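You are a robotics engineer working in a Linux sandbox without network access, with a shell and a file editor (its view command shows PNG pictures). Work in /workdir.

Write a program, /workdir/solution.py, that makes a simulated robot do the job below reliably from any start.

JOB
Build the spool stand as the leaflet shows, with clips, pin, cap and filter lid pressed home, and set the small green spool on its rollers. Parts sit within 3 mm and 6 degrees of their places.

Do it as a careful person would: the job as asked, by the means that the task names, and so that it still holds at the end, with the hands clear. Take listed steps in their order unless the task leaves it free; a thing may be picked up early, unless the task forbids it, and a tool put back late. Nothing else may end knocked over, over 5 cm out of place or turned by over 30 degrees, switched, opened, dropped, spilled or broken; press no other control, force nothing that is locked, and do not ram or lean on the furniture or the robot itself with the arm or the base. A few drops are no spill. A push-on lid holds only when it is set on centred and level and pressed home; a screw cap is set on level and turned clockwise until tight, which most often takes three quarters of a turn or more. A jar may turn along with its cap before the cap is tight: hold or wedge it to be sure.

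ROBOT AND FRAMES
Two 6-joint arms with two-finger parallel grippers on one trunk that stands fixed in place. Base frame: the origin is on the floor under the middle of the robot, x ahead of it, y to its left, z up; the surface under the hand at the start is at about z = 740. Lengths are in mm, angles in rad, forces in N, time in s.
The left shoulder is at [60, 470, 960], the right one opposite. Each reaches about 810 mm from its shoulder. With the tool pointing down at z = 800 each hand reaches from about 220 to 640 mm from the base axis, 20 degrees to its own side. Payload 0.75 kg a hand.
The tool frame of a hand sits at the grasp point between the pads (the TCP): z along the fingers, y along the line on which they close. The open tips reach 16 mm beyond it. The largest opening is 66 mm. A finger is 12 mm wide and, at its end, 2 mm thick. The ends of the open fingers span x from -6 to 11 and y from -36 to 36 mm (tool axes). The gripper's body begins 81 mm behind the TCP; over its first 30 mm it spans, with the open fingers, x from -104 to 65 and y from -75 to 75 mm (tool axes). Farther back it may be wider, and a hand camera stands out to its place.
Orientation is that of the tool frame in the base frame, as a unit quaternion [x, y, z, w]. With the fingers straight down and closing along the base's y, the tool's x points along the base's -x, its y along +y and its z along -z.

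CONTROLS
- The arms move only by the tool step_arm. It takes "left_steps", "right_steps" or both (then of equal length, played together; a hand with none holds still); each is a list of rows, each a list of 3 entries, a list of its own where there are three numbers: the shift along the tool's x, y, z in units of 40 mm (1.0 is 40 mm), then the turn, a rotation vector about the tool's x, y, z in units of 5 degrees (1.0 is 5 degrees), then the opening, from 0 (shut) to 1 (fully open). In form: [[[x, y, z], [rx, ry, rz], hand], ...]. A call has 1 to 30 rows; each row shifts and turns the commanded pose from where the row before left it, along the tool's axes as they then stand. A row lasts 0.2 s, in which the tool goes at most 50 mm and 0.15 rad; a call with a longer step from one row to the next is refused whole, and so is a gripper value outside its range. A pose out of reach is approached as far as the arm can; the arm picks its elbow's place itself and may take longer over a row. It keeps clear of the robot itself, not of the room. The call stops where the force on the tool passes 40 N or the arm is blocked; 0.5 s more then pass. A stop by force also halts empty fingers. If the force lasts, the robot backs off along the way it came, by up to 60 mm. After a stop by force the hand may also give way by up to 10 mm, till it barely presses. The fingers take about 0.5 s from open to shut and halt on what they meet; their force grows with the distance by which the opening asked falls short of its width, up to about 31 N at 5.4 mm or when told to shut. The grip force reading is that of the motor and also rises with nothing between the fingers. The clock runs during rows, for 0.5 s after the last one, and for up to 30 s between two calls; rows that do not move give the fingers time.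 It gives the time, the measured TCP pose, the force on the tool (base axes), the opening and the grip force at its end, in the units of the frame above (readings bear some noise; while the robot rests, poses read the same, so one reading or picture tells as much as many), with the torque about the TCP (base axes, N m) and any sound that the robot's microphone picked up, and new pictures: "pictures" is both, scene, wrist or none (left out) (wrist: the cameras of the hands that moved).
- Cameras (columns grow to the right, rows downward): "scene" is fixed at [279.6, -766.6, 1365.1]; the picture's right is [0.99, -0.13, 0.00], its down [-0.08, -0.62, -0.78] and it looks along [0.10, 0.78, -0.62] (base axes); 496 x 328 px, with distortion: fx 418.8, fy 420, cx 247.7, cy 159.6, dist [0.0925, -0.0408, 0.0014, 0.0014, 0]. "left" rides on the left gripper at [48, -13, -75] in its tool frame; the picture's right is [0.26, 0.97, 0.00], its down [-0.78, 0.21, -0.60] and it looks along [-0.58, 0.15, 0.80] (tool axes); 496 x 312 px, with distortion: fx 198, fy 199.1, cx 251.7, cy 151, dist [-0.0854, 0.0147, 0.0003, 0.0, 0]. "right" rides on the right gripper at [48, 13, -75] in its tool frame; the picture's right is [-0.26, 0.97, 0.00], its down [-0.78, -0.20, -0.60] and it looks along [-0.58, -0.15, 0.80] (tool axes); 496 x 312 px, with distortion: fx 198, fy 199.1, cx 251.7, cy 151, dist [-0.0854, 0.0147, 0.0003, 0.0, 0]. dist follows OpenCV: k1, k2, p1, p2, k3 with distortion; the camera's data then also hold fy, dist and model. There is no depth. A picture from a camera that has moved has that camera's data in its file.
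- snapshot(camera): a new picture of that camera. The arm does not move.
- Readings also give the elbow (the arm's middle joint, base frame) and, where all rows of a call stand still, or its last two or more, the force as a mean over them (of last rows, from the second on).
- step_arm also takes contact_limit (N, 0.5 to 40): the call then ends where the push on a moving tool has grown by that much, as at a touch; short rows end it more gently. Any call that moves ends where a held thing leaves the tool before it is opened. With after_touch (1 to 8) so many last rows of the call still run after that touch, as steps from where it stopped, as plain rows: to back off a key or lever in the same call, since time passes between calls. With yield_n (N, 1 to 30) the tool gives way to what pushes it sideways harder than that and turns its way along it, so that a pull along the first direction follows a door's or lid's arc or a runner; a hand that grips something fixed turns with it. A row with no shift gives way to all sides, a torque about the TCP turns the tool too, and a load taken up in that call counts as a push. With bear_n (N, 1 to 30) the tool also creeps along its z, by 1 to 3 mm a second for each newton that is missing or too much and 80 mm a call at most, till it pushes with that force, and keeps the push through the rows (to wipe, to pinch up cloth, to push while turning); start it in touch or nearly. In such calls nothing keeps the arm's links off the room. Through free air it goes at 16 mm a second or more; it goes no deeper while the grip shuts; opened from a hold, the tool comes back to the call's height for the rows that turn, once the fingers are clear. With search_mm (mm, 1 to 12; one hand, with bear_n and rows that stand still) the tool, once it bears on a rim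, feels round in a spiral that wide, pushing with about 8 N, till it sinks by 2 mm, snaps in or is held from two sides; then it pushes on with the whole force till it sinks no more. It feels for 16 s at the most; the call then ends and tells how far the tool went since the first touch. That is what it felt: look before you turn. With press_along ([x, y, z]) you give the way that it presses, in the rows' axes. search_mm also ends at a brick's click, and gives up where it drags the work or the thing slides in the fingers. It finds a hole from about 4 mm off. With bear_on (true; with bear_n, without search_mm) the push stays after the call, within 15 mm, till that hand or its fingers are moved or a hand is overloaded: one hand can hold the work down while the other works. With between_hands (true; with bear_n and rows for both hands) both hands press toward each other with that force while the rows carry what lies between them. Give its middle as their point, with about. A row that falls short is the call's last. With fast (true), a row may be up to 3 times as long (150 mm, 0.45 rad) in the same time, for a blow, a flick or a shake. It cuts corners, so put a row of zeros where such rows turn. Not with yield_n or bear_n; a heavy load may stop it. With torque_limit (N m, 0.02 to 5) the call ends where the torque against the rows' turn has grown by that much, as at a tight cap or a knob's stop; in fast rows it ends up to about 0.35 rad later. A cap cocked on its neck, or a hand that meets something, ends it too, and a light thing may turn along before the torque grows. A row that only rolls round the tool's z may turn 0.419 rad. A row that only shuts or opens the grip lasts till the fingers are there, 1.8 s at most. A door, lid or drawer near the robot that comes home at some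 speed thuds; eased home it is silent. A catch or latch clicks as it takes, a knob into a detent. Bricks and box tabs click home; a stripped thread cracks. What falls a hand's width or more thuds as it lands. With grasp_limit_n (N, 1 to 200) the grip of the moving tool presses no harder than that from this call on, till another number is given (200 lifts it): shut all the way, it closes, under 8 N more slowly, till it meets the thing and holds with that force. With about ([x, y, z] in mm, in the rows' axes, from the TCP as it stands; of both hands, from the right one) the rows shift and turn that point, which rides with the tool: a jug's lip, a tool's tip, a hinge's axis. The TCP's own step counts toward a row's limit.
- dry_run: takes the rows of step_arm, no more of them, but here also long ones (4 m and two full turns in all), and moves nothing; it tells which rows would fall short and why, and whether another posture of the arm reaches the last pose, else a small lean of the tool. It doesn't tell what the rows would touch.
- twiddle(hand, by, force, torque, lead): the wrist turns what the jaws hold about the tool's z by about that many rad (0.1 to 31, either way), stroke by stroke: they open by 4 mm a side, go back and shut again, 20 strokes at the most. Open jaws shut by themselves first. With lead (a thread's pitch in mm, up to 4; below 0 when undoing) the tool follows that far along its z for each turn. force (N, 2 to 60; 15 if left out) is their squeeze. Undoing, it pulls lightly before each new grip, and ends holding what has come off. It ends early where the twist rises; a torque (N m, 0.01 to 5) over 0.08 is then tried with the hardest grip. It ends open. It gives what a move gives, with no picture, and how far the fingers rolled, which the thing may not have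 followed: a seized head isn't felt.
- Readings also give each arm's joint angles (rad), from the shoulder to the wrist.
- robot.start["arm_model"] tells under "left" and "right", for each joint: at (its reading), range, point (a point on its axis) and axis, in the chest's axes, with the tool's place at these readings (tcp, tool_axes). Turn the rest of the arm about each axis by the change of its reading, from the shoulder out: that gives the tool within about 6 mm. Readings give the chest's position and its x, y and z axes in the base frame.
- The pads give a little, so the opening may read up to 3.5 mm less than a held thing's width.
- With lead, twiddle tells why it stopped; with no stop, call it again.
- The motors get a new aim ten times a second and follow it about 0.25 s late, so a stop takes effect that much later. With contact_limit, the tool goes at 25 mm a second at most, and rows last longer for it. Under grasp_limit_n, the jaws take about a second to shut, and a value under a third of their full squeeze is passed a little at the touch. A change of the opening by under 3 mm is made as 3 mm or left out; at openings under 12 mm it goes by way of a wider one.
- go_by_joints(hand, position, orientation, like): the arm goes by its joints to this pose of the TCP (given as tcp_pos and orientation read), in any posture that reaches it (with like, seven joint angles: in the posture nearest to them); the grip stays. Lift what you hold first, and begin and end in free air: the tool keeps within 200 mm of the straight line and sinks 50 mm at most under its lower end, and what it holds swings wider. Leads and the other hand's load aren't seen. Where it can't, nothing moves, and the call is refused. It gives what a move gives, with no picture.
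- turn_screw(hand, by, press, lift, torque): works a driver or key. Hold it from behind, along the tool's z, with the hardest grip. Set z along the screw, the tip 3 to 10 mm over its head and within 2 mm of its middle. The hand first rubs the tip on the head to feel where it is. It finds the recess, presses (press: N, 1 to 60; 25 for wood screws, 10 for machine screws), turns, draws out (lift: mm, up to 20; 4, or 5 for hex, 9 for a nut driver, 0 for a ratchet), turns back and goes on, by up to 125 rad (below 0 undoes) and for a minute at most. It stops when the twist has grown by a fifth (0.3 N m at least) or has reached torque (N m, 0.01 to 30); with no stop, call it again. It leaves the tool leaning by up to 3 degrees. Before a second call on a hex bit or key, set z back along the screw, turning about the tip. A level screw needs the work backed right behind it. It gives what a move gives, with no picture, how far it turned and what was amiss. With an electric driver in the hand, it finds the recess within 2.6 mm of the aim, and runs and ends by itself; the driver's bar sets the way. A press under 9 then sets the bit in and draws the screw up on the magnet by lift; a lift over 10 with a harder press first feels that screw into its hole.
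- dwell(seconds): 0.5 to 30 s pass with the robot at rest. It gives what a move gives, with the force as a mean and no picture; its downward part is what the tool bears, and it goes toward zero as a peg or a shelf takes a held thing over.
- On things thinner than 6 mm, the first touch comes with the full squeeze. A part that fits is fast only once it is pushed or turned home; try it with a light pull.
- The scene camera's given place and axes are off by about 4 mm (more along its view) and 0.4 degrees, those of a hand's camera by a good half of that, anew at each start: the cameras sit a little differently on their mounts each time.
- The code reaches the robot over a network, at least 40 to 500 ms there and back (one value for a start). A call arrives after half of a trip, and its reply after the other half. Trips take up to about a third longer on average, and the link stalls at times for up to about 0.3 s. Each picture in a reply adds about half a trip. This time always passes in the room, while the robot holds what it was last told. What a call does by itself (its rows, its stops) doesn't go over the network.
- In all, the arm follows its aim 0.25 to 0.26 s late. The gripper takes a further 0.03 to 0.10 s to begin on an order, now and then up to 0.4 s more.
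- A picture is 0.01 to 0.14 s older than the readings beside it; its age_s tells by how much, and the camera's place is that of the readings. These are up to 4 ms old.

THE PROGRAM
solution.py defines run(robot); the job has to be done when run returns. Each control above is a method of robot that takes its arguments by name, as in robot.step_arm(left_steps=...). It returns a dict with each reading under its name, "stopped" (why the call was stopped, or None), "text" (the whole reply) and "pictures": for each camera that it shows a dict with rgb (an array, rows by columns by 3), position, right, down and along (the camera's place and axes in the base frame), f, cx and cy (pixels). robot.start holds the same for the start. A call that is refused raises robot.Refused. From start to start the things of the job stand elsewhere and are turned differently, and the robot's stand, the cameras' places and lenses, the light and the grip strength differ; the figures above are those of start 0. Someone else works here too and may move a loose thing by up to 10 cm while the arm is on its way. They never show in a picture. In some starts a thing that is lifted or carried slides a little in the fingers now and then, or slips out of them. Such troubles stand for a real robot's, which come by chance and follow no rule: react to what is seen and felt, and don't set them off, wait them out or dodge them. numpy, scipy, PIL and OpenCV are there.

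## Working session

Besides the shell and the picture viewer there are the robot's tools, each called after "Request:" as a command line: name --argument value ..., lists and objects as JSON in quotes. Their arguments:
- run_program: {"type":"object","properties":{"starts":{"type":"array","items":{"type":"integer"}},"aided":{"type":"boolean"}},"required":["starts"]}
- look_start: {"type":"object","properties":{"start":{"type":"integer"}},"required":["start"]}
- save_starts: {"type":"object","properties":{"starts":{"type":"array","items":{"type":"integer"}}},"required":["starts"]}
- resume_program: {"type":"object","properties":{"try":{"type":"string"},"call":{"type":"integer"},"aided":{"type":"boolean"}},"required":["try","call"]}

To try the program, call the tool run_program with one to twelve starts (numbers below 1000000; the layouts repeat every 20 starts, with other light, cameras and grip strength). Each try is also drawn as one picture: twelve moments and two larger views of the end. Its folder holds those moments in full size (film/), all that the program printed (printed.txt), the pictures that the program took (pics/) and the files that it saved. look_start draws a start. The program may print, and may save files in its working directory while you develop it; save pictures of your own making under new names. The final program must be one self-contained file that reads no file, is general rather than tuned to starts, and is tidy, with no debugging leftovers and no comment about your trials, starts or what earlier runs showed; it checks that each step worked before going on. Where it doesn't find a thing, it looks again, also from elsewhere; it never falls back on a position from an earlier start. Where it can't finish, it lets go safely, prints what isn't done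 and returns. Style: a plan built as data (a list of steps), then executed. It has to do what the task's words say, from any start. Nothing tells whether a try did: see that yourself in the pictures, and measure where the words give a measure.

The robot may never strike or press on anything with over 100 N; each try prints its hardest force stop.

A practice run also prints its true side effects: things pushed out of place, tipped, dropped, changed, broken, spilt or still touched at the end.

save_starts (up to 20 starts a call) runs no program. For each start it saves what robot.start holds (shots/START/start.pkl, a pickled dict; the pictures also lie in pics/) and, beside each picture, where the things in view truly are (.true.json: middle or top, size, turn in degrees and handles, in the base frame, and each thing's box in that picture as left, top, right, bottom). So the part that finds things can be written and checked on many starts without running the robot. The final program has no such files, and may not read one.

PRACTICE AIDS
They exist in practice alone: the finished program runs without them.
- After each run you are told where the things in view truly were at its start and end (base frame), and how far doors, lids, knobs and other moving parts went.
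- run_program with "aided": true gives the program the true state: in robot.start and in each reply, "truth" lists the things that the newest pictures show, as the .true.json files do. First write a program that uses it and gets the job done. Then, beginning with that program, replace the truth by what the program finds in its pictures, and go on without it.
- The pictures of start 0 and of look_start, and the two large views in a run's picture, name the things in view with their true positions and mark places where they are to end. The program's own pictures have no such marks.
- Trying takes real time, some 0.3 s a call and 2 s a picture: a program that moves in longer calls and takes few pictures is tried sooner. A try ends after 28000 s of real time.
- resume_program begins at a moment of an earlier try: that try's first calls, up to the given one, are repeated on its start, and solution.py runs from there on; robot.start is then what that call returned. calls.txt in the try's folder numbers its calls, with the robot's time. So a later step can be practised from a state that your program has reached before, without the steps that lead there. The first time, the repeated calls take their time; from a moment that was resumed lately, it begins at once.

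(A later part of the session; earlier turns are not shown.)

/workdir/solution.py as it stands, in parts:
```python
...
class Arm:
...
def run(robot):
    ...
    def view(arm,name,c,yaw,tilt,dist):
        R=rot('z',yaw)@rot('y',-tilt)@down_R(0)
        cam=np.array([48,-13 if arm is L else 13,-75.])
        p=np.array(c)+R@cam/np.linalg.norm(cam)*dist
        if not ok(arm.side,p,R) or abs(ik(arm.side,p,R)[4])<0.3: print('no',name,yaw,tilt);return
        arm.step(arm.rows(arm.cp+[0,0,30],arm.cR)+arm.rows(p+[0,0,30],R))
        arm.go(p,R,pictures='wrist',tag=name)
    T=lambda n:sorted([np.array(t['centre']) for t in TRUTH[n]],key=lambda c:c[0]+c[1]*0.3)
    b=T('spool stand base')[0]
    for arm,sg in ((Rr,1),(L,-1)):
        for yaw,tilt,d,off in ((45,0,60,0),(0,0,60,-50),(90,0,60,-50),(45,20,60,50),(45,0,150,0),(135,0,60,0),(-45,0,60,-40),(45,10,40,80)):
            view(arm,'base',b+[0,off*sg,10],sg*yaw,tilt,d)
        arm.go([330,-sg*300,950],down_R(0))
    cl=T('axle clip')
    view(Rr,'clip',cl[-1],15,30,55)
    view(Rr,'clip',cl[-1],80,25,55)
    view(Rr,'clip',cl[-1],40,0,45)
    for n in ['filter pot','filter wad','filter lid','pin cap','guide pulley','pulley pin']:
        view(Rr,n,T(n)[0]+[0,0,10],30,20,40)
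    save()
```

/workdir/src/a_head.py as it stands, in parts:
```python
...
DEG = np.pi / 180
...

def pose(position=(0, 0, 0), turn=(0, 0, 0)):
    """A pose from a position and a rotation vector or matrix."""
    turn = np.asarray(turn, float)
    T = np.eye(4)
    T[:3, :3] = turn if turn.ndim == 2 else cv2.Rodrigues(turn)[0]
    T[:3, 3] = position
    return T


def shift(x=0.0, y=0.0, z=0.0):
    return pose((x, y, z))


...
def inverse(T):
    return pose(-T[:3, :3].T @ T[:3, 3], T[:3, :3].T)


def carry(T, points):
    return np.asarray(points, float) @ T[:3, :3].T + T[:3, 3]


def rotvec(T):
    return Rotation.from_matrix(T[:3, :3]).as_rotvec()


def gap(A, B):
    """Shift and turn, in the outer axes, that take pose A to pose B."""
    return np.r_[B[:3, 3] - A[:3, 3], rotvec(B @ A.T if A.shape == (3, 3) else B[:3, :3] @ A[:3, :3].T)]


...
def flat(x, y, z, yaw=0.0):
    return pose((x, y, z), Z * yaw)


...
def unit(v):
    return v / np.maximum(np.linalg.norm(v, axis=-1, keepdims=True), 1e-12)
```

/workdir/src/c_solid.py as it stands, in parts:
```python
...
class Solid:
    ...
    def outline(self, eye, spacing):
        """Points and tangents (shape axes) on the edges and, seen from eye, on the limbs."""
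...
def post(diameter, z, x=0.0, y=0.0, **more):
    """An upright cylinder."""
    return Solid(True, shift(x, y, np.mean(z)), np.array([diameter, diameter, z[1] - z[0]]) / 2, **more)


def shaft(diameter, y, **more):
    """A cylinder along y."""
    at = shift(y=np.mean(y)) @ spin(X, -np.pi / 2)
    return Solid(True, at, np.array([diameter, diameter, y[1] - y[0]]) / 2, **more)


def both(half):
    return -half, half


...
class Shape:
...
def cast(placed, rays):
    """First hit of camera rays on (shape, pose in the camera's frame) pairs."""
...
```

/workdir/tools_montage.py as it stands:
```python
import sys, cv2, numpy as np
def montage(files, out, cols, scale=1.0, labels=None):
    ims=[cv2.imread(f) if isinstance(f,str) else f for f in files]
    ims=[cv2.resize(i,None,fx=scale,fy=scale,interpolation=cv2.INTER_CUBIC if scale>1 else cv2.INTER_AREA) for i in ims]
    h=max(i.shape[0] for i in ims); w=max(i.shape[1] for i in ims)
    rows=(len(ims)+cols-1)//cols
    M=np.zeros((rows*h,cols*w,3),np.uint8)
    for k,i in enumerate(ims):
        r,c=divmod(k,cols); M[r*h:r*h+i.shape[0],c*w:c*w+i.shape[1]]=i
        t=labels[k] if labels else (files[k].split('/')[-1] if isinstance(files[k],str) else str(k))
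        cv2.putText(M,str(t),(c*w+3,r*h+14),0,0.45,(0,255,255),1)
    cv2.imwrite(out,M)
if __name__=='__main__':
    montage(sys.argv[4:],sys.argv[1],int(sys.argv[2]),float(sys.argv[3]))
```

```bash
cd /workdir; python3 - <<'E'
s=open('src/a_head.py').read()
s=s.replace("rotvec(B @ A.T if A.shape == (3, 3) else B[:3, :3] @ A[:3, :3].T)","rotvec(B[:3, :3] @ A[:3, :3].T)")
open('src/a_head.py','w').write(s)
E
cat > src/b_colour.py <<'E'
# ---------------------------------------------------------------- colours

COLOURS = {
    "wood": (0.80, 0.66, 0.44), "white": (1.0, 1.0, 1.0), "grey": (0.55, 0.57, 0.61),
    "black": (0.10, 0.10, 0.10), "steel": (0.60, 0.60, 0.61), "orange": (0.95, 0.47, 0.18),
    "purple": (0.50, 0.28, 0.72), "blue": (0.20, 0.42, 0.85), "teal": (0.24, 0.67, 0.72),
    "yellow": (0.96, 0.86, 0.26), "red": (0.88, 0.22, 0.22), "green": (0.26, 0.70, 0.30),
}
COLOUR_NAMES = list(COLOURS)
PALETTE = np.array(list(COLOURS.values()))


E
cat > src/d_shapes.py <<'E'
# ---------------------------------------------------------------- the parts

TABLE_Z, FLOOR_Z, DECK_Z = 740.0, 744.0, 760.0
CRADLE_X, SLOT_Y, POT_X, PIN_X = -50.0, 33.0, 55.0, 100.0
NOTCH_X = 38.0


def rounded_plate(x, y, z, corner, **more):
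    posts = [post(2 * corner, z, u * (x - corner), v * (y - corner), **more) for u in (1, -1) for v in (1, -1)]
    return [box(both(x), both(y - corner), z, **more), box(both(x - corner), both(y), z, **more)] + posts


def make_shapes():
    """Each shape has its origin in the middle of its foot; the base has it on its top face."""
    top = dict(edges="top")
    hole = dict(cut=True, edges="top")
    return {
        "base": Shape("white", rounded_plate(122.5, 50, (-20, 0), 12, **top) + [
            box((CRADLE_X - 50, CRADLE_X + 50), (y - 4.5, y + 4.5), (-14, 0), **hole) for y in both(SLOT_Y)] + [
            post(31.5, (-14, 0), POT_X, **hole), post(9, (-14, 0), PIN_X, **hole)]),
        "cheek": Shape("orange", [box(both(49.5), both(4), (0, 52))] + [
            box((x - 4.7, x + 4.7), both(4), (34, 52), cut=True) for x in both(NOTCH_X)]),
        "roller": Shape("purple", [shaft(24, both(25)), shaft(28, (25, 28)), shaft(28, (-28, -25)),
                                   shaft(8, both(40), colour="steel")]),
        "clip": Shape("blue", [box(both(9), both(7), (10, 24)), box(both(4.2), both(4), (0, 10))]),
        "pot": Shape("teal", [post(30, (0, 34)), post(24, (3, 34), **hole)]),
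        "wad": Shape("yellow", [post(22, (0, 30))]),
        "lid": Shape("teal", [post(36, (0, 16))]),
        "pin": Shape("steel", [post(8, (0, 40))]),
        "pulley": Shape("red", [post(32, (0, 4)), post(26, (4, 10)), post(32, (10, 14)), post(9.5, (0, 14), **hole)]),
        "cap": Shape("yellow", [post(16, (0, 15))]),
        "spool": Shape("black", [shaft(140, (19.5, 22.5)), shaft(140, (-22.5, -19.5)),
                                 shaft(128, both(19.5), colour="green")]),
        "tray": Shape("grey", rounded_plate(125, 125, (0, 12), 12, **top) + [
            box(both(121), both(121), (4, 12), cut=True, edges="none")]),
    }


SHAPES = make_shapes()


E
cat > src/e_view.py <<'E'
# ---------------------------------------------------------------- pictures


class View:
    """One picture with its lens and the camera pose that the robot reports for it."""

    def __init__(self, picture):
        self.rgb = np.ascontiguousarray(picture["rgb"][..., :3], np.float32) / 255
        self.size = np.array(self.rgb.shape[1::-1])
        self.focal = np.array([picture["f"], picture.get("fy", picture["f"])], float)
        self.centre = np.array([picture["cx"], picture["cy"]], float)
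        self.dist = np.array(picture.get("dist", np.zeros(5)), float)
        axes = np.c_[picture["right"], picture["down"], picture["along"]]
        self.reported = pose(picture["position"], Rotation.from_matrix(axes).as_matrix())
        self.hidden = np.zeros(self.rgb.shape[:2], bool)

    def bend(self, xy):
        k1, k2, p1, p2, k3 = self.dist
        x, y = xy[..., 0], xy[..., 1]
        r = x * x + y * y
        radial = 1 + r * (k1 + r * (k2 + r * k3))
        return np.stack([x * radial + 2 * p1 * x * y + p2 * (r + 2 * x * x),
                         y * radial + 2 * p2 * x * y + p1 * (r + 2 * y * y)], -1)

    def project(self, points):
        """Pixels of points given in the camera's frame."""
        xy = np.clip(points[..., :2] / np.maximum(points[..., 2:], 1e-3), -3, 3)
        return self.bend(xy) * self.focal + self.centre

    def rays(self, pixels):
        """Unit rays through pixels, in the camera's frame."""
        goal = (np.asarray(pixels, float) - self.centre) / self.focal
        xy = goal.copy()
        for _ in range(8):
            xy += goal - self.bend(xy)
        return unit(np.concatenate([xy, np.ones_like(xy[..., :1])], -1))

    def shows(self, pixels, margin=2):
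        """Which pixels lie in the picture and are not covered by the fingers."""
        inside = ((pixels >= margin) & (pixels <= self.size - 1 - margin)).all(-1)
        at = np.rint(np.where(inside[..., None], pixels, 0)).astype(int)
        return inside & ~self.hidden[at[..., 1], at[..., 0]]

    def sample(self, pixels):
        grid = np.asarray(pixels, np.float32).reshape(len(pixels), -1, 2)
        found = cv2.remap(self.rgb, grid, None, cv2.INTER_CUBIC, borderMode=cv2.BORDER_REPLICATE)
        return found.reshape(pixels.shape[:-1] + (3,))


@dataclass
class Edges:
    """Model points that should lie on edges in a picture, and how those edges should look."""
    points: np.ndarray
    normals: np.ndarray
    filters: np.ndarray
    signed: np.ndarray
    found: np.ndarray = None
    strength: np.ndarray = None
    tags: np.ndarray = None


def visible_edges(view, placed, index, spacing=3.0):
    """The edges of placed[index] that the camera sees, given everything else that is placed."""
    shape, T = placed[index]
    step = max(0.7, spacing * np.linalg.norm(T[:3, 3]) / view.focal[0])
    outlines = [(k, s.outline(inverse(T)[:3, 3], step)) for k, s in enumerate(shape.solids) if s.edges != "none"]
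    points, tangents = (np.vstack([o[k] for _, o in outlines]) for k in (0, 1))
    tags = np.concatenate([np.full(len(o[0]), k) for k, o in outlines])
    seen = carry(T, points)
    pixels = view.project(seen)
    way = view.project(seen + 0.1 * tangents @ T[:3, :3].T) - pixels
    normals = unit(way[:, ::-1] * (1, -1))
    keep = (seen[:, 2] > 10) & (np.linalg.norm(way, axis=1) * seen[:, 2] > 0.03 * view.focal[0])
    keep &= view.shows(pixels + 2 * normals) & view.shows(pixels - 2 * normals)
    points, seen, pixels, normals, tags = points[keep], seen[keep], pixels[keep], normals[keep], tags[keep]
    count, reach = len(points), np.linalg.norm(seen, axis=1)
    offsets = np.array([-0.1, 0.1, -1.6, 1.6])
    probes = pixels + offsets[:, None, None] * normals
    depth, facing, owner, colour = cast(placed, view.rays(probes.reshape(-1, 2)))
    depth, owner, colour = (a.reshape(4, count) for a in (depth, owner, colour))
    facing = facing.reshape(4, count, 3)
    own = (owner[:2] == index) & (np.abs(depth[:2] - reach) < 1.0 + 0.012 * reach)
    keep = own.any(0) & (depth[:2].min(0) > reach - 1.0 - 0.012 * reach)
    keep &= (colour[0] == colour[2]) & (colour[1] == colour[3])
    before, after = PALETTE[colour[0]], PALETTE[colour[1]]
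    contrast = unit(after) - unit(before)
    tinted = np.linalg.norm(contrast, axis=1) > 0.12
    brighter = after.sum(1) - before.sum(1)
    crease = (facing[0] * facing[1]).sum(1) < 0.6
    keep &= (colour[0] != colour[1]) | crease | ~own.all(0)
    keep &= tinted | (((facing[0] * facing[2]).sum(1) > 0.5) | (owner[0] != index)) & (
        ((facing[1] * facing[3]).sum(1) > 0.5) | (owner[1] != index))
    filters = np.where(tinted[:, None], unit(contrast), unit(before + after))
    signed = tinted | (np.abs(brighter) > 1.0)
    filters[~tinted & signed] *= np.sign(brighter[~tinted & signed, None])
    if shape.colour == "white":
        on_top = own & (facing[:2] @ T[:3, 2] > 0.9)
        keep &= on_top.any(0)
        plain = ~tinted & on_top.any(0)
        filters[plain] = unit(np.ones(3)) * np.where(on_top[1, plain], 1, -1)[:, None]
        signed |= plain
    return Edges(points[keep], normals[keep], filters[keep], signed[keep], tags=tags[keep])


def find_edges(view, edges, T, reach):
    """Looks up to reach pixels to either side of each model point for its edge in the picture."""
    pixels = view.project(carry(T, edges.points))
    if not len(pixels):
        edges.found, edges.strength = pixels, np.zeros(0)
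        return
    steps = np.arange(-reach - 1.5, reach + 1.6, 0.5)
    lines = pixels[:, None] + steps[:, None] * edges.normals[:, None]
    aside = edges.normals[:, None, ::-1] * (1, -1)
    profile = sum((view.sample(lines + k * aside) * edges.filters[:, None]).sum(-1) for k in (-1, 0, 1)) / 3
    slope = (profile[:, 4:] - profile[:, :-4]) + (profile[:, 3:-1] - profile[:, 1:-3])
    slope = np.where(edges.signed[:, None], slope, np.abs(slope)) * view.shows(lines[:, 2:-2])
    steps, middle = steps[3:-3], slope[:, 1:-1]
    peaks = (middle >= slope[:, :-2]) & (middle > slope[:, 2:])
    best = (middle * peaks * np.exp(-0.5 * (steps / (0.9 * reach)) ** 2)).argmax(1)
    rows = np.arange(len(best))
    low, top, high = slope[rows, best], slope[rows, best + 1], slope[rows, best + 2]
    offset = steps[best] + 0.25 * (high - low) / np.maximum(2 * top - low - high, 1e-6)
    edges.strength = np.where(peaks[rows, best], np.clip((top - 0.015) / 0.06, 0, 1), 0)
    edges.found = pixels + np.clip(offset, -reach - 1, reach + 1)[:, None] * edges.normals


def edge_misses(view, edges, T):
    """How far each found edge lies from its model point (pixels), and the slope of that by a nudge of T."""
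    seen = carry(T, edges.points)
    pixels = view.project(seen)
    slopes = np.stack([((view.project(seen + 0.01 * a) - pixels) * edges.normals).sum(1) for a in (X, Y, Z)], 1) * 100
    return ((edges.found - pixels) * edges.normals).sum(1), seen, slopes


E
cat > dev_vis.py <<'E'
import glob,pickle,sys
for f in sorted(glob.glob('/workdir/src/[a-e]*.py')): exec(compile(open(f).read(),f,'exec'))
from tools_montage import montage
np.set_printoptions(suppress=True,precision=2,linewidth=170)
NAMES={'spool stand base':'base','side cheek':'cheek','spool roller':'roller','filter pot':'pot','filter wad':'wad','guide pulley':'pulley','small green spool':'spool','axle clip':'clip','filter lid':'lid','pulley pin':'pin','pin cap':'cap','spool stand parts tray':'tray','spool stand fittings tray':'tray'}
def true_bodies(things):
    out=[]
    for t in things:
        if t['name'] not in NAMES: continue
        k=NAMES[t['name']];x,y,z=t['centre']
        z={'base':760,'roller':758,'spool':814,'tray':740}.get(k,744)
        out.append((k,flat(x,y,z,t['yaw']*DEG)))
    return out
def start_truth(i):
    T={}
    for c in ['scene','left','right']:
        import json
        for t in json.load(open(f'/workdir/shots/{i%20}/pics/000_{c}.true.json'))['things']: T[(t['name'],tuple(t['centre']))]=t
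    B=true_bodies(T.values())
    w=[b for b in B if b[0]=='wad'][0][1];s=[b for b in B if b[0]=='spool'][0][1]
    B.append(('tray',w@shift(10,5,-4)));B.append(('tray',s@shift(1,-60,-74)))
    return B
def dark_mask(view):
    m=(view.rgb.max(2)<0.2).astype(np.uint8)
    m=cv2.morphologyEx(m,cv2.MORPH_OPEN,np.ones((11,11)))
    return cv2.dilate(m,np.ones((9,9)))>0
def overlay(view,items,scale=3,crop=None):
    im=cv2.resize((view.rgb[...,::-1]*255).astype(np.uint8),None,fx=scale,fy=scale,interpolation=cv2.INTER_CUBIC)
    for e,T in items:
        px=view.project(carry(T,e.points))
        for i,p in enumerate(px):
            good=e.strength is not None and e.strength[i]>0.3 and np.linalg.norm(e.found[i]-p)<0.8
            cv2.circle(im,tuple(np.rint(((p+0.5)*scale-0.5)*8).astype(int)),8,(0,255,0) if good else (0,0,255),-1,cv2.LINE_AA,3)
    im=im[::-1,::-1]
    if crop: im=im[crop[1]*scale:crop[3]*scale,crop[0]*scale:crop[2]*scale]
    return im.copy()
def fit_cam(view,bodies,C,use,reaches=(14,8,4,2,2),prior=1e-3):
    for reach in reaches:
        placed=[(SHAPES[k],inverse(C)@T) for k,T in bodies]
        E=[(i,visible_edges(view,placed,i)) for i,(k,T) in enumerate(bodies) if k in use]
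        for i,e in E: find_edges(view,e,placed[i][1],reach)
        for it in range(4):
            H=np.eye(6)*prior;g=np.zeros(6)
            for i,e in E:
                if not len(e.points): continue
                r,seen,sl=edge_misses(view,e,inverse(C)@bodies[i][1])
                J=np.c_[sl,np.cross(seen,sl)];w=e.strength/(1+(r/(0.15*reach))**2)
                H+=J.T@(J*w[:,None]);g+=J.T@(w*r)
            d=np.linalg.solve(H,g);C=C@inverse(pose(d[:3],d[3:]))
    return C,[(e,inverse(C)@bodies[i][1]) for i,e in E]
E
cat > tmp/t.py <<'E'
exec(open('dev_vis.py').read())
import time
B=start_truth(14);ims=[]
for l in pickle.load(open('runs/007_start14/log.pkl','rb')):
    if l['tag']!='base': continue
    v=View(l['r']['pictures'][l['side']]);v.hidden=dark_mask(v)
    t=time.time()
    C,it=fit_cam(v,B,v.reported,['base'],(24,14,8,4,2,2))
    s=l['side'];tool=pose(l['r'][s+'_tcp_pos'],Rotation.from_quat(l['r'][s+'_orientation']).as_matrix())
    g=gap(tool,C@inverse(v.reported)@tool)
    print(s,np.delete(l['r'][s+'_joint angles'],2),g[:3],g[3:]/DEG,'%.2f'%(time.time()-t))
    ims.append(overlay(v,it,2,(60,60,440,312)))
montage([ims[i] for i in (0,1,3,5,8,12)],'tmp/a.png',2)
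E
python3 tmp/t.py
```

```text
right [ 1.13  1.22  0.42 -0.01  1.53  0.35] [ 1.53  9.36 -6.03] [ 0.65 -0.93 -4.31] 0.14
right [ 1.12  0.99  0.8  -0.01  1.34  1.12] [ 2.77  6.25 -4.35] [ 0.66 -0.02 -3.98] 0.13
right [ 1.05  0.87  1.04 -0.01  1.22 -0.5 ] [-1.58  8.93 -7.3 ] [ 0.96 -1.11 -3.87] 0.12
right [ 1.21  0.99  0.89 -0.19  0.94  0.52] [-0.32 12.42 -0.25] [ 2.01  1.07 -3.4 ] 0.10
right [ 1.19  0.84  0.88 -0.01  1.43  0.41] [ 1.58  9.24 -6.49] [ 0.84 -1.22 -4.23] 0.08
left [0.95 0.52 1.67 0.01 0.94 0.17] [-3.63  3.32 -4.14] [-1.84 -0.4  -0.55] 0.10
left [0.94 0.46 1.78 0.01 0.89 0.92] [-0.65  3.18 -3.17] [-2.08  0.63  0.11] 0.10
left [ 0.83  0.42  1.84  0.01  0.86 -0.75] [-2.85  1.26 -2.17] [-1.36  0.99  0.5 ] 0.11
left [ 1.06  0.48  1.86 -0.21  0.46  0.45] [-0.42  4.38  1.76] [-0.62  2.47  0.83] 0.10
left [ 1.02  0.27  1.8  -0.    1.06  0.23] [-1.59 -0.09 -1.31] [-0.89  1.88  0.21] 0.10
left [ 0.87  0.57  1.58  0.01  0.98 -1.49] [-3.99  5.85 -1.8 ] [-2.16  0.8   0.65] 0.10
left [0.94 0.55 1.62 0.01 0.96 1.72] [ 0.18  5.37 -2.63] [-2.12  0.94 -0.49] 0.09
left [ 1.05  0.67  1.48 -0.06  0.81  0.31] [-1.27  2.28  1.57] [-0.9   2.93  0.39] 0.12
```

View /workdir/tmp/a.png

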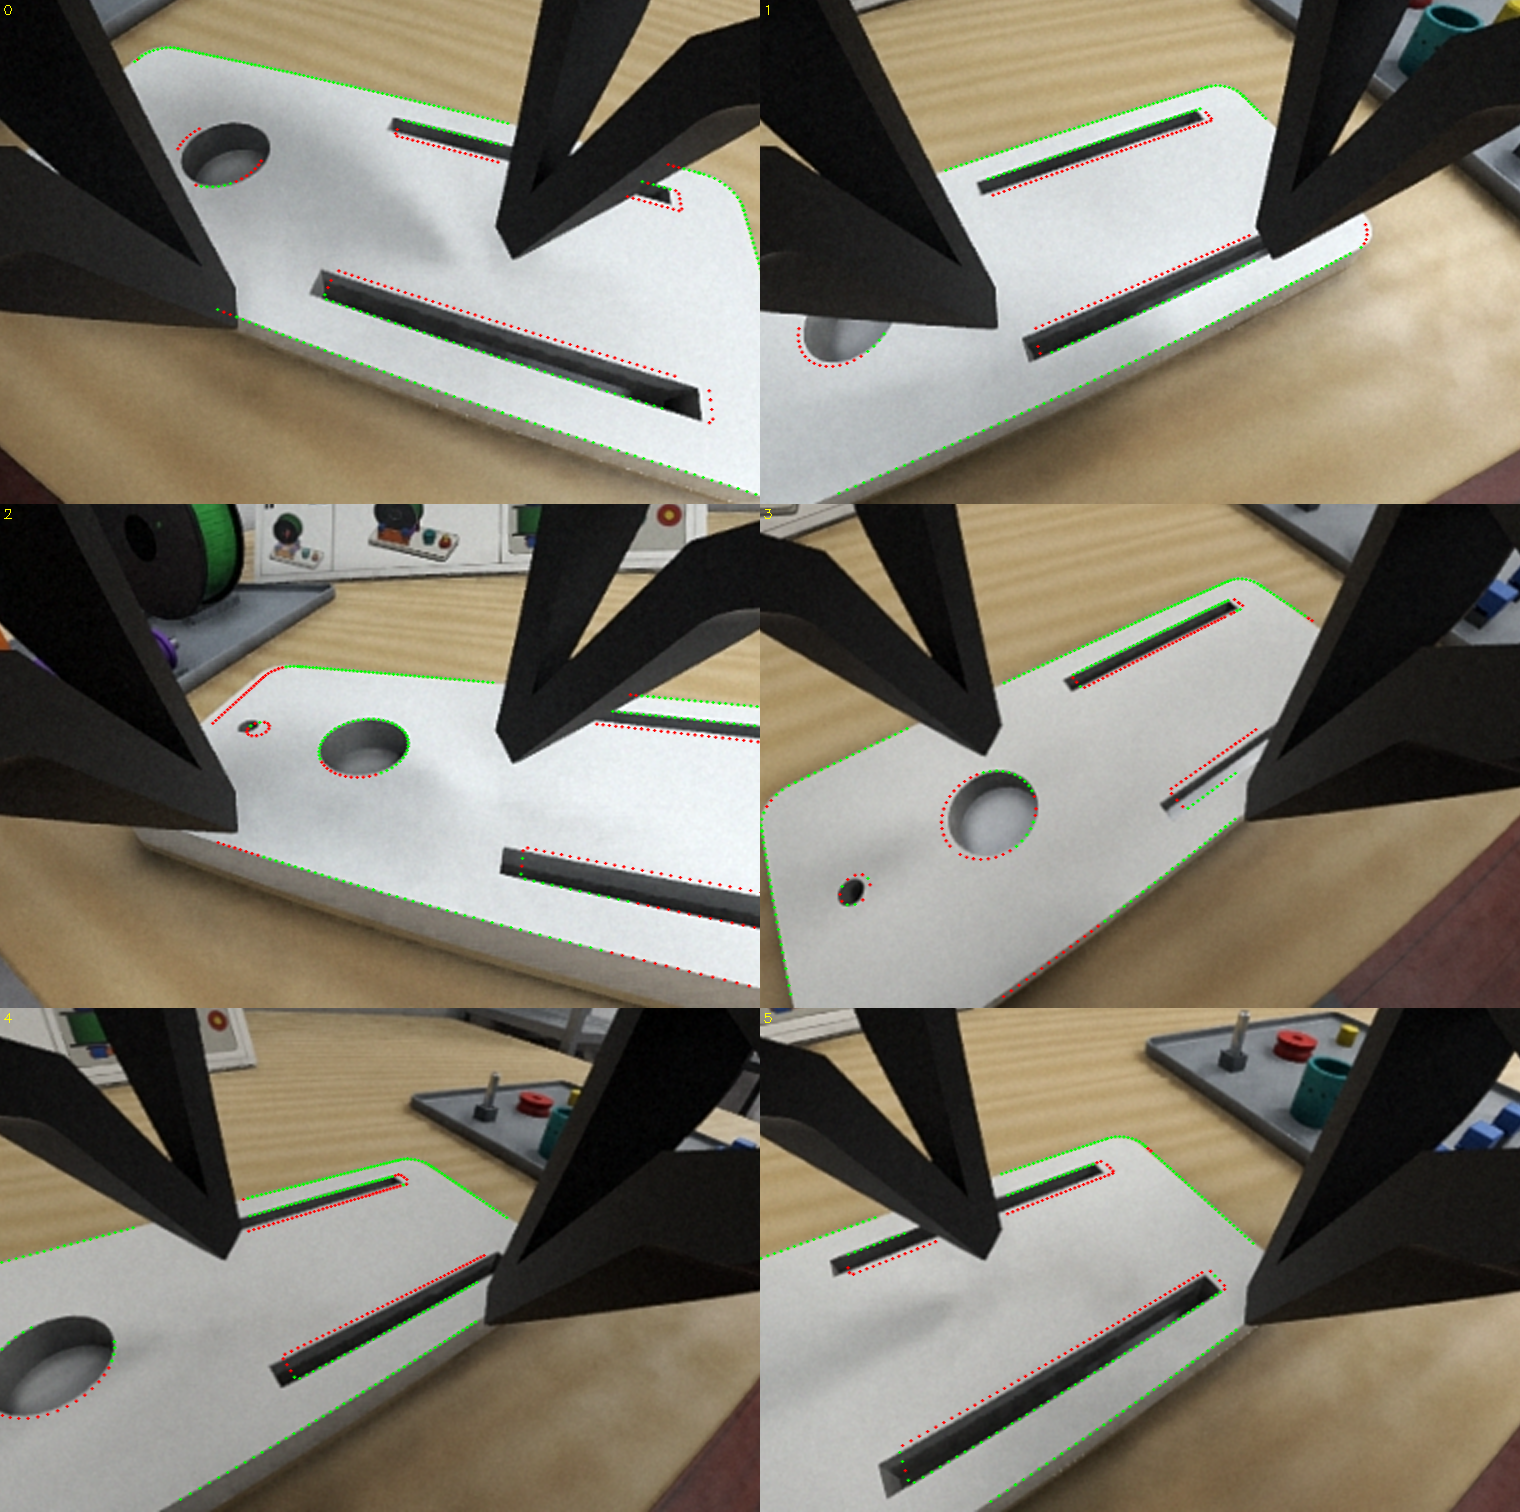

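```bash
cd /workdir; cat >> dev_vis.py <<'E'
from scipy.optimize import least_squares
def fit_dims(shots,maker,dims,use,rounds=(4,3,2,2),free_bodies=(),verbose=True,bias=False):
    """shots: dicts view,bodies,C. maker(d)->dict of shapes. free_bodies: kinds whose xy/yaw may move per shot"""
    keys=list(dims)
    for reach in rounds:
        SHAPES.update(maker(dims));obs=[]
        for si,s in enumerate(shots):
            placed=[(SHAPES[k],inverse(s['C'])@T) for k,T in s['bodies']];s['items']=[]
            for i,(k,T) in enumerate(s['bodies']):
                if k not in use: continue
                e=visible_edges(s['view'],placed,i)
                if len(e.points)<3: continue
                find_edges(s['view'],e,placed[i][1],reach);s['items'].append((e,placed[i][1]))
                U=np.zeros_like(e.points)
                for t in set(e.tags):
                    so=SHAPES[k].solids[t];m=e.tags==t;U[m]=carry(inverse(so.at),e.points[m])/so.half
                obs.append((si,i,k,e,U))
        def pts(sh,e,U):
            P=np.zeros_like(U)
            for t in set(e.tags):
                so=sh.solids[t];m=e.tags==t;P[m]=carry(so.at,U[m]*so.half)
            return P
        fb={}
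        for si,i,k,e,U in obs:
            if k in free_bodies: fb.setdefault((id(shots[si]['bodies']),i),len(fb))
        nd=len(keys);n=nd+6*len(shots)+3*len(fb)
        for it in range(4):
            H=np.eye(n)*1e-3;g=np.zeros(n);S0=maker(dims);Sd=[maker({**dims,q:dims[q]+0.01}) for q in keys];rs=[]
            H[n-3*len(fb):,n-3*len(fb):]+=np.diag([0.3,0.3,100]*len(fb))
            for si,i,k,e,U in obs:
                s=shots[si];T=inverse(s['C'])@s['bodies'][i][1];e.points=pts(S0[k],e,U)
                r,seen,sl=edge_misses(s['view'],e,T);J=np.zeros((len(r),n))
                for a in range(nd): J[:,a]=(sl*((pts(Sd[a][k],e,U)-e.points)@T[:3,:3].T)).sum(1)*100
                J[:,nd+6*si:nd+6*si+6]=np.c_[sl,np.cross(seen,sl)]
                key=(id(s['bodies']),i)
                if key in fb:
                    o=nd+6*len(shots)+3*fb[key];J[:,o]=sl@T[:3,0];J[:,o+1]=sl@T[:3,1];J[:,o+2]=np.cross(seen-T[:3,3],sl)@T[:3,2]
                w=e.strength/(1+(r/(0.15*reach))**2);H+=J.T@(J*w[:,None]);g+=J.T@(w*r);rs.append(r[e.strength>0.5])
            d=np.linalg.solve(H,g)
            for a,q in enumerate(keys): dims[q]+=d[a]
            done=set()
            for si,s in enumerate(shots):
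                s['C']=s['C']@inverse(pose(d[nd+6*si:nd+6*si+3],d[nd+6*si+3:nd+6*si+6]))
                for i,(k,T) in enumerate(s['bodies']):
                    key=(id(s['bodies']),i)
                    if key in fb and key not in done:
                        done.add(key);o=nd+6*len(shots)+3*fb[key];s['bodies'][i]=(k,T@flat(d[o],d[o+1],0,d[o+2]))
        if verbose: print(reach,'mad %.3f'%np.median(np.abs(np.concatenate(rs))),{k:round(float(v),2) for k,v in dims.items()})
    SHAPES.update(maker(dims))
    return dims
E
cat > tmp/t.py <<'E'
exec(open('dev_vis.py').read())
B=start_truth(14);shots=[]
def maker(d):
    hole = dict(cut=True, edges="top")
    return {"base": Shape("white", rounded_plate(122.5, 50, (-20, 0), d['cr'], edges='top') + [
            box((d['sx']-d['sl']/2, d['sx']+d['sl']/2), (y - d['sw']/2, y + d['sw']/2), (-14, 0), **hole) for y in both(d['sy'])] + [
            post(d['pd'], (-14, 0), d['px'], **hole), post(d['nd'], (-14, 0), d['nx'], **hole)])}
D=dict(cr=12,sx=-47.5,sl=100,sw=8.6,sy=34,pd=31,px=55,nd=8.5,nx=102)
for gam in (1,2.2):
  SHAPES.update(maker(D));shots=[]
  for l in pickle.load(open('runs/007_start14/log.pkl','rb')):
    if l['tag']!='base': continue
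    v=View(l['r']['pictures'][l['side']]);v.hidden=dark_mask(v);v.rgb=v.rgb**gam
    C,it=fit_cam(v,B,v.reported,['base'],(24,14,8,4))
    shots.append(dict(view=v,bodies=B,C=C,l=l))
  fit_dims(shots,maker,D,['base'])
  for sh in shots:
    l=sh['l'];C=sh['C'];v=sh['view']
    s=l['side'];tool=pose(l['r'][s+'_tcp_pos'],Rotation.from_quat(l['r'][s+'_orientation']).as_matrix())
    g=gap(tool,C@inverse(v.reported)@tool)
    if gam==1: print(s,np.delete(l['r'][s+'_joint angles'],2),g[:3],g[3:]/DEG)
E
python3 tmp/t.py
```

```text
4 mad 0.073 {'cr': 10.73, 'sx': -47.52, 'sl': 99.44, 'sw': 7.68, 'sy': 33.92, 'pd': 30.39, 'px': 51.54, 'nd': 7.74, 'nx': 100.41}
3 mad 0.067 {'cr': 10.58, 'sx': -47.4, 'sl': 99.67, 'sw': 7.69, 'sy': 33.92, 'pd': 30.5, 'px': 51.5, 'nd': 7.86, 'nx': 100.42}
2 mad 0.066 {'cr': 10.57, 'sx': -47.41, 'sl': 99.67, 'sw': 7.69, 'sy': 33.92, 'pd': 30.5, 'px': 51.48, 'nd': 7.86, 'nx': 100.42}
2 mad 0.065 {'cr': 10.59, 'sx': -47.41, 'sl': 99.66, 'sw': 7.69, 'sy': 33.92, 'pd': 30.5, 'px': 51.48, 'nd': 7.86, 'nx': 100.42}
right [ 1.13  1.22  0.42 -0.01  1.53  0.35] [ 1.6   8.16 -7.09] [ 0.88 -1.58 -4.19]
right [ 1.12  0.99  0.8  -0.01  1.34  1.12] [ 2.58  5.06 -6.97] [ 0.91 -1.49 -3.99]
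right [ 1.05  0.87  1.04 -0.01  1.22 -0.5 ] [-1.89  8.91 -7.4 ] [ 1.01 -1.38 -3.87]
right [ 1.21  0.99  0.89 -0.19  0.94  0.52] [ 0.94 10.24 -2.96] [ 2.12 -0.21 -3.46]
right [ 1.19  0.84  0.88 -0.01  1.43  0.41] [ 1.4   8.45 -7.06] [ 1.05 -1.41 -4.12]
left [0.95 0.52 1.67 0.01 0.94 0.17] [-2.2  -0.15 -1.33] [-0.97  1.35  0.37]
left [0.94 0.46 1.78 0.01 0.89 0.92] [ 0.09 -0.22 -1.48] [-0.95  1.59  0.35]
left [ 0.83  0.42  1.84  0.01  0.86 -0.75] [-2.66  1.29 -1.99] [-1.36  1.14  0.51]
left [ 1.06  0.48  1.86 -0.21  0.46  0.45] [ 0.26  1.53 -1.41] [-0.53  1.01  0.78]
left [ 1.02  0.27  1.8  -0.    1.06  0.23] [-2.04  0.32 -1.75] [-0.97  1.66  0.13]
left [ 0.87  0.57  1.58  0.01  0.98 -1.49] [-3.26  3.38 -1.87] [-1.68  1.2   0.29]
left [0.94 0.55 1.62 0.01 0.96 1.72] [ 1.6   0.74 -1.46] [-1.06  2.05  0.29]
left [ 1.05  0.67  1.48 -0.06  0.81  0.31] [-1.36  0.43 -1.  ] [-0.74  1.41  0.38]
4 mad 0.072 {'cr': 10.5, 'sx': -47.63, 'sl': 100.08, 'sw': 8.02, 'sy': 34.04, 'pd': 30.85, 'px': 51.48, 'nd': 8.19, 'nx': 100.56}
3 mad 0.069 {'cr': 10.49, 'sx': -47.63, 'sl': 100.07, 'sw': 8.02, 'sy': 34.04, 'pd': 30.86, 'px': 51.48, 'nd': 8.2, 'nx': 100.57}
2 mad 0.068 {'cr': 10.49, 'sx': -47.63, 'sl': 100.07, 'sw': 8.03, 'sy': 34.05, 'pd': 30.86, 'px': 51.48, 'nd': 8.2, 'nx': 100.57}
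2 mad 0.069 {'cr': 10.49, 'sx': -47.63, 'sl': 100.07, 'sw': 8.03, 'sy': 34.04, 'pd': 30.86, 'px': 51.48, 'nd': 8.2, 'nx': 100.57}
```

```bash
cd /workdir; cat > tmp/t.py <<'E'
exec(open('dev_vis.py').read())
hole = dict(cut=True, edges="top")
def maker(d):
    g=d.get
    return {"base": Shape("white", rounded_plate(122.5, 50, (-20, 0), 10.5, edges='top') + [
            box((-97.5,2.5), (y - 4, y + 4), (-14, 0), **hole) for y in both(34)] + [
            post(30.9, (-14, 0), 51.5, **hole), post(8.2, (-14, 0), 100.5, **hole)]),
        "cheek": Shape("orange", [box(both(g('cl',99)/2), both(g('ct',8)/2), (0, g('ch',52)))] + [
            box((x - g('nw',9)/2, x + g('nw',9)/2), both(g('ct',8)/2), (g('nz',34), g('ch',52)), cut=True) for x in both(g('nx',38))]+[box(both(49),both(6.5),(0,6),colour='grey',edges='none')]),
        "roller": Shape("purple", [shaft(g('rd',24), both(g('ri',25))), shaft(g('rf',28), (g('ri',25), g('ro',28))), shaft(g('rf',28), (-g('ro',28), -g('ri',25))),
                                   shaft(g('ra',8), both(g('rl',40)), colour="steel")]),
        "clip": Shape("blue", [box(both(g('kl',18)/2), both(g('kw',14)/2), (g('kz',10), g('kh',24))), box(both(g('hx',6)), both(g('hy',6)), (0, g('hz',8)),colour='grey',edges='none')]),
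        "pot": Shape("teal", [post(g('pd',30), (0, g('ph',34))), post(g('pi',24), (3, g('ph',34)), **hole)]),
        "wad": Shape("yellow", [post(g('wd',22), (0, g('wh',30)))]),
        "lid": Shape("teal", [post(g('ld',36), (0, g('lh',16)))]),
        "pulley": Shape("red", [post(g('ud',32), (0, g('ua',4))), post(26, (g('ua',4), 14-g('ua',4))), post(g('ud',32), (14-g('ua',4), 14)), post(g('ui',9.5), (0, 14), **hole)]),
        "cap": Shape("yellow", [post(g('cd',16), (0, g('chh',15)))]),
        "tray": Shape("grey", rounded_plate(g('tw',125), g('tw',125), (0, g('th',12)), g('tc',12), edges='top') + [box(both(121), both(121), (4, g('th',12)), cut=True, edges="none")]),
    }
ims=[]
for run,st,tags,D,use in (('007_start14',14,('clip','filter pot','pin cap','guide pulley','pulley pin'),dict(kl=18,kw=14,kz=10,kh=24,pd=30,pi=24,wd=22,ld=36,ud=32,ua=4,ui=9.5,cd=16,tw=125,th=12,tc=12),['clip','pot','wad','lid','pulley','cap','tray']),
     ('005_start19',19,('cheek','roller'),dict(cl=99,ct=8,nw=9,nz=34,nx=38,rd=24,ri=25,ro=28,rf=28,ra=8,tw=125,th=12,tc=12),['cheek','roller','tray','base'])):
  B=start_truth(st);shots=[];SHAPES.update(maker(D))
  for l in pickle.load(open(f'runs/{run}/log.pkl','rb')):
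    if l['tag'] not in tags: continue
    v=View(l['r']['pictures'][l['side']]);v.hidden=dark_mask(View({**l['r']['pictures'][l['side']],'rgb':l['r']['pictures'][l['side']]['rgb']*(1.0 if st==14 else 1.4)}));v.rgb=v.rgb**2.2*(1.5 if st==14 else 4)
    C,it=fit_cam(v,B,v.reported,use,(24,24,14,8,4))
    shots.append(dict(view=v,bodies=B,C=C,l=l))
  fit_dims(shots,maker,D,use,free_bodies=use)
  for sh in shots:
    l=sh['l'];C=sh['C'];v=sh['view']
    s=l['side'];tool=pose(l['r'][s+'_tcp_pos'],Rotation.from_quat(l['r'][s+'_orientation']).as_matrix())
    g=gap(tool,C@inverse(v.reported)@tool)
    print(s,np.delete(l['r'][s+'_joint angles'],2),g[:3],g[3:]/DEG)
    v.rgb=np.clip(v.rgb,0,1)**(1/2.2)
  ims+=[overlay(shots[i]['view'],shots[i]['items'],3,(130,110,380,300)) for i in ((1,3,5) if st==14 else (0,2,4))]
montage(ims,'tmp/a.png',2)
E
python3 tmp/t.py
```

```text
4 mad 0.180 {'kl': 17.78, 'kw': 13.98, 'kz': 9.75, 'kh': 24.32, 'pd': 30.57, 'pi': 24.6, 'wd': 22.33, 'ld': 36.08, 'ud': 32.8, 'ua': 3.72, 'ui': 9.22, 'cd': 16.28, 'tw': 126.3, 'th': 12.29, 'tc': 11.88}
3 mad 0.170 {'kl': 17.85, 'kw': 14.03, 'kz': 9.67, 'kh': 24.3, 'pd': 30.72, 'pi': 24.69, 'wd': 22.48, 'ld': 36.22, 'ud': 32.88, 'ua': 3.68, 'ui': 9.27, 'cd': 16.34, 'tw': 126.74, 'th': 12.24, 'tc': 12.15}
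2 mad 0.152 {'kl': 17.81, 'kw': 14.03, 'kz': 9.69, 'kh': 24.29, 'pd': 30.72, 'pi': 24.69, 'wd': 22.49, 'ld': 36.28, 'ud': 32.89, 'ua': 3.64, 'ui': 9.24, 'cd': 16.32, 'tw': 126.62, 'th': 12.25, 'tc': 12.3}
2 mad 0.149 {'kl': 17.8, 'kw': 14.03, 'kz': 9.7, 'kh': 24.28, 'pd': 30.71, 'pi': 24.68, 'wd': 22.48, 'ld': 36.32, 'ud': 32.88, 'ua': 3.64, 'ui': 9.24, 'cd': 16.3, 'tw': 126.55, 'th': 12.28, 'tc': 12.34}
right [ 1.16  0.38  2.28 -1.28  0.43  2.08] [-4.62  8.76 -3.82] [ 2.54  1.29 -1.81]
right [ 0.69  0.32  2.32  1.11  0.3  -1.72] [-2.11  3.8  -3.73] [-0.63  0.17 -3.27]
right [ 0.89  0.43  1.94 -0.    0.75  0.23] [ 0.29  7.69 -5.04] [ 0.69 -1.42 -3.13]
right [ 0.83  0.41  2.04 -0.33  0.37  0.62] [ 0.83  9.24 -1.45] [ 2.11 -0.41 -2.44]
right [ 0.37  0.41  2.1   0.18  0.28 -0.29] [ 4.95  3.58 -1.4 ] [ 1.01 -0.62 -2.96]
right [ 0.55  0.47  1.98 -0.05  0.34  0.11] [ 4.33  6.57 -1.66] [ 1.43 -0.63 -2.85]
right [ 0.69  0.53  1.8  -0.16  0.47  0.33] [ 3.52  8.51 -1.22] [ 1.8  -0.55 -2.58]
4 mad 0.325 {'cl': 100.6, 'ct': 7.65, 'nw': 8.95, 'nz': 32.71, 'nx': 38.18, 'rd': 21.33, 'ri': 26.4, 'ro': 29.04, 'rf': 27.99, 'ra': 5.31, 'tw': 125.09, 'th': 11.79, 'tc': 11.99}
3 mad 0.291 {'cl': 100.77, 'ct': 7.66, 'nw': 9.01, 'nz': 32.36, 'nx': 38.26, 'rd': 21.0, 'ri': 26.31, 'ro': 29.06, 'rf': 27.99, 'ra': 3.87, 'tw': 125.29, 'th': 11.63, 'tc': 11.99}
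2 mad 0.228 {'cl': 101.36, 'ct': 7.65, 'nw': 9.0, 'nz': 32.49, 'nx': 38.45, 'rd': 20.99, 'ri': 26.12, 'ro': 29.11, 'rf': 28.01, 'ra': 3.52, 'tw': 125.82, 'th': 11.36, 'tc': 12.01}
2 mad 0.216 {'cl': 101.45, 'ct': 7.64, 'nw': 9.11, 'nz': 32.5, 'nx': 38.46, 'rd': 20.98, 'ri': 26.02, 'ro': 29.1, 'rf': 28.07, 'ra': 3.6, 'tw': 125.95, 'th': 11.27, 'tc': 12.32}
left [ 0.58 -0.07  2.96 -2.32  0.42  2.86] [-8.02  4.22 -9.66] [-2.05 -1.13  1.59]
left [ 0.39 -0.62  2.98 -0.83  0.28  1.13] [-9.01 -8.79  1.75] [-4.75 -0.38  3.25]
left [ 0.25 -0.18  2.44  0.02  0.87  0.24] [-2.26 -7.78  2.78] [-2.63 -1.69  4.75]
left [ 1.19 -0.09  2.67 -1.14  0.62  2.17] [13.8  -3.39  6.01] [-1.86  6.93  0.33]
left [0.62 0.04 2.25 0.01 0.83 0.61] [ -3.87 -11.16   1.87] [-3.04 -0.88  4.81]
left [0.63 0.11 2.15 0.01 0.86 1.67] [  0.31 -10.91   3.91] [-3.46 -0.62  4.76]
```

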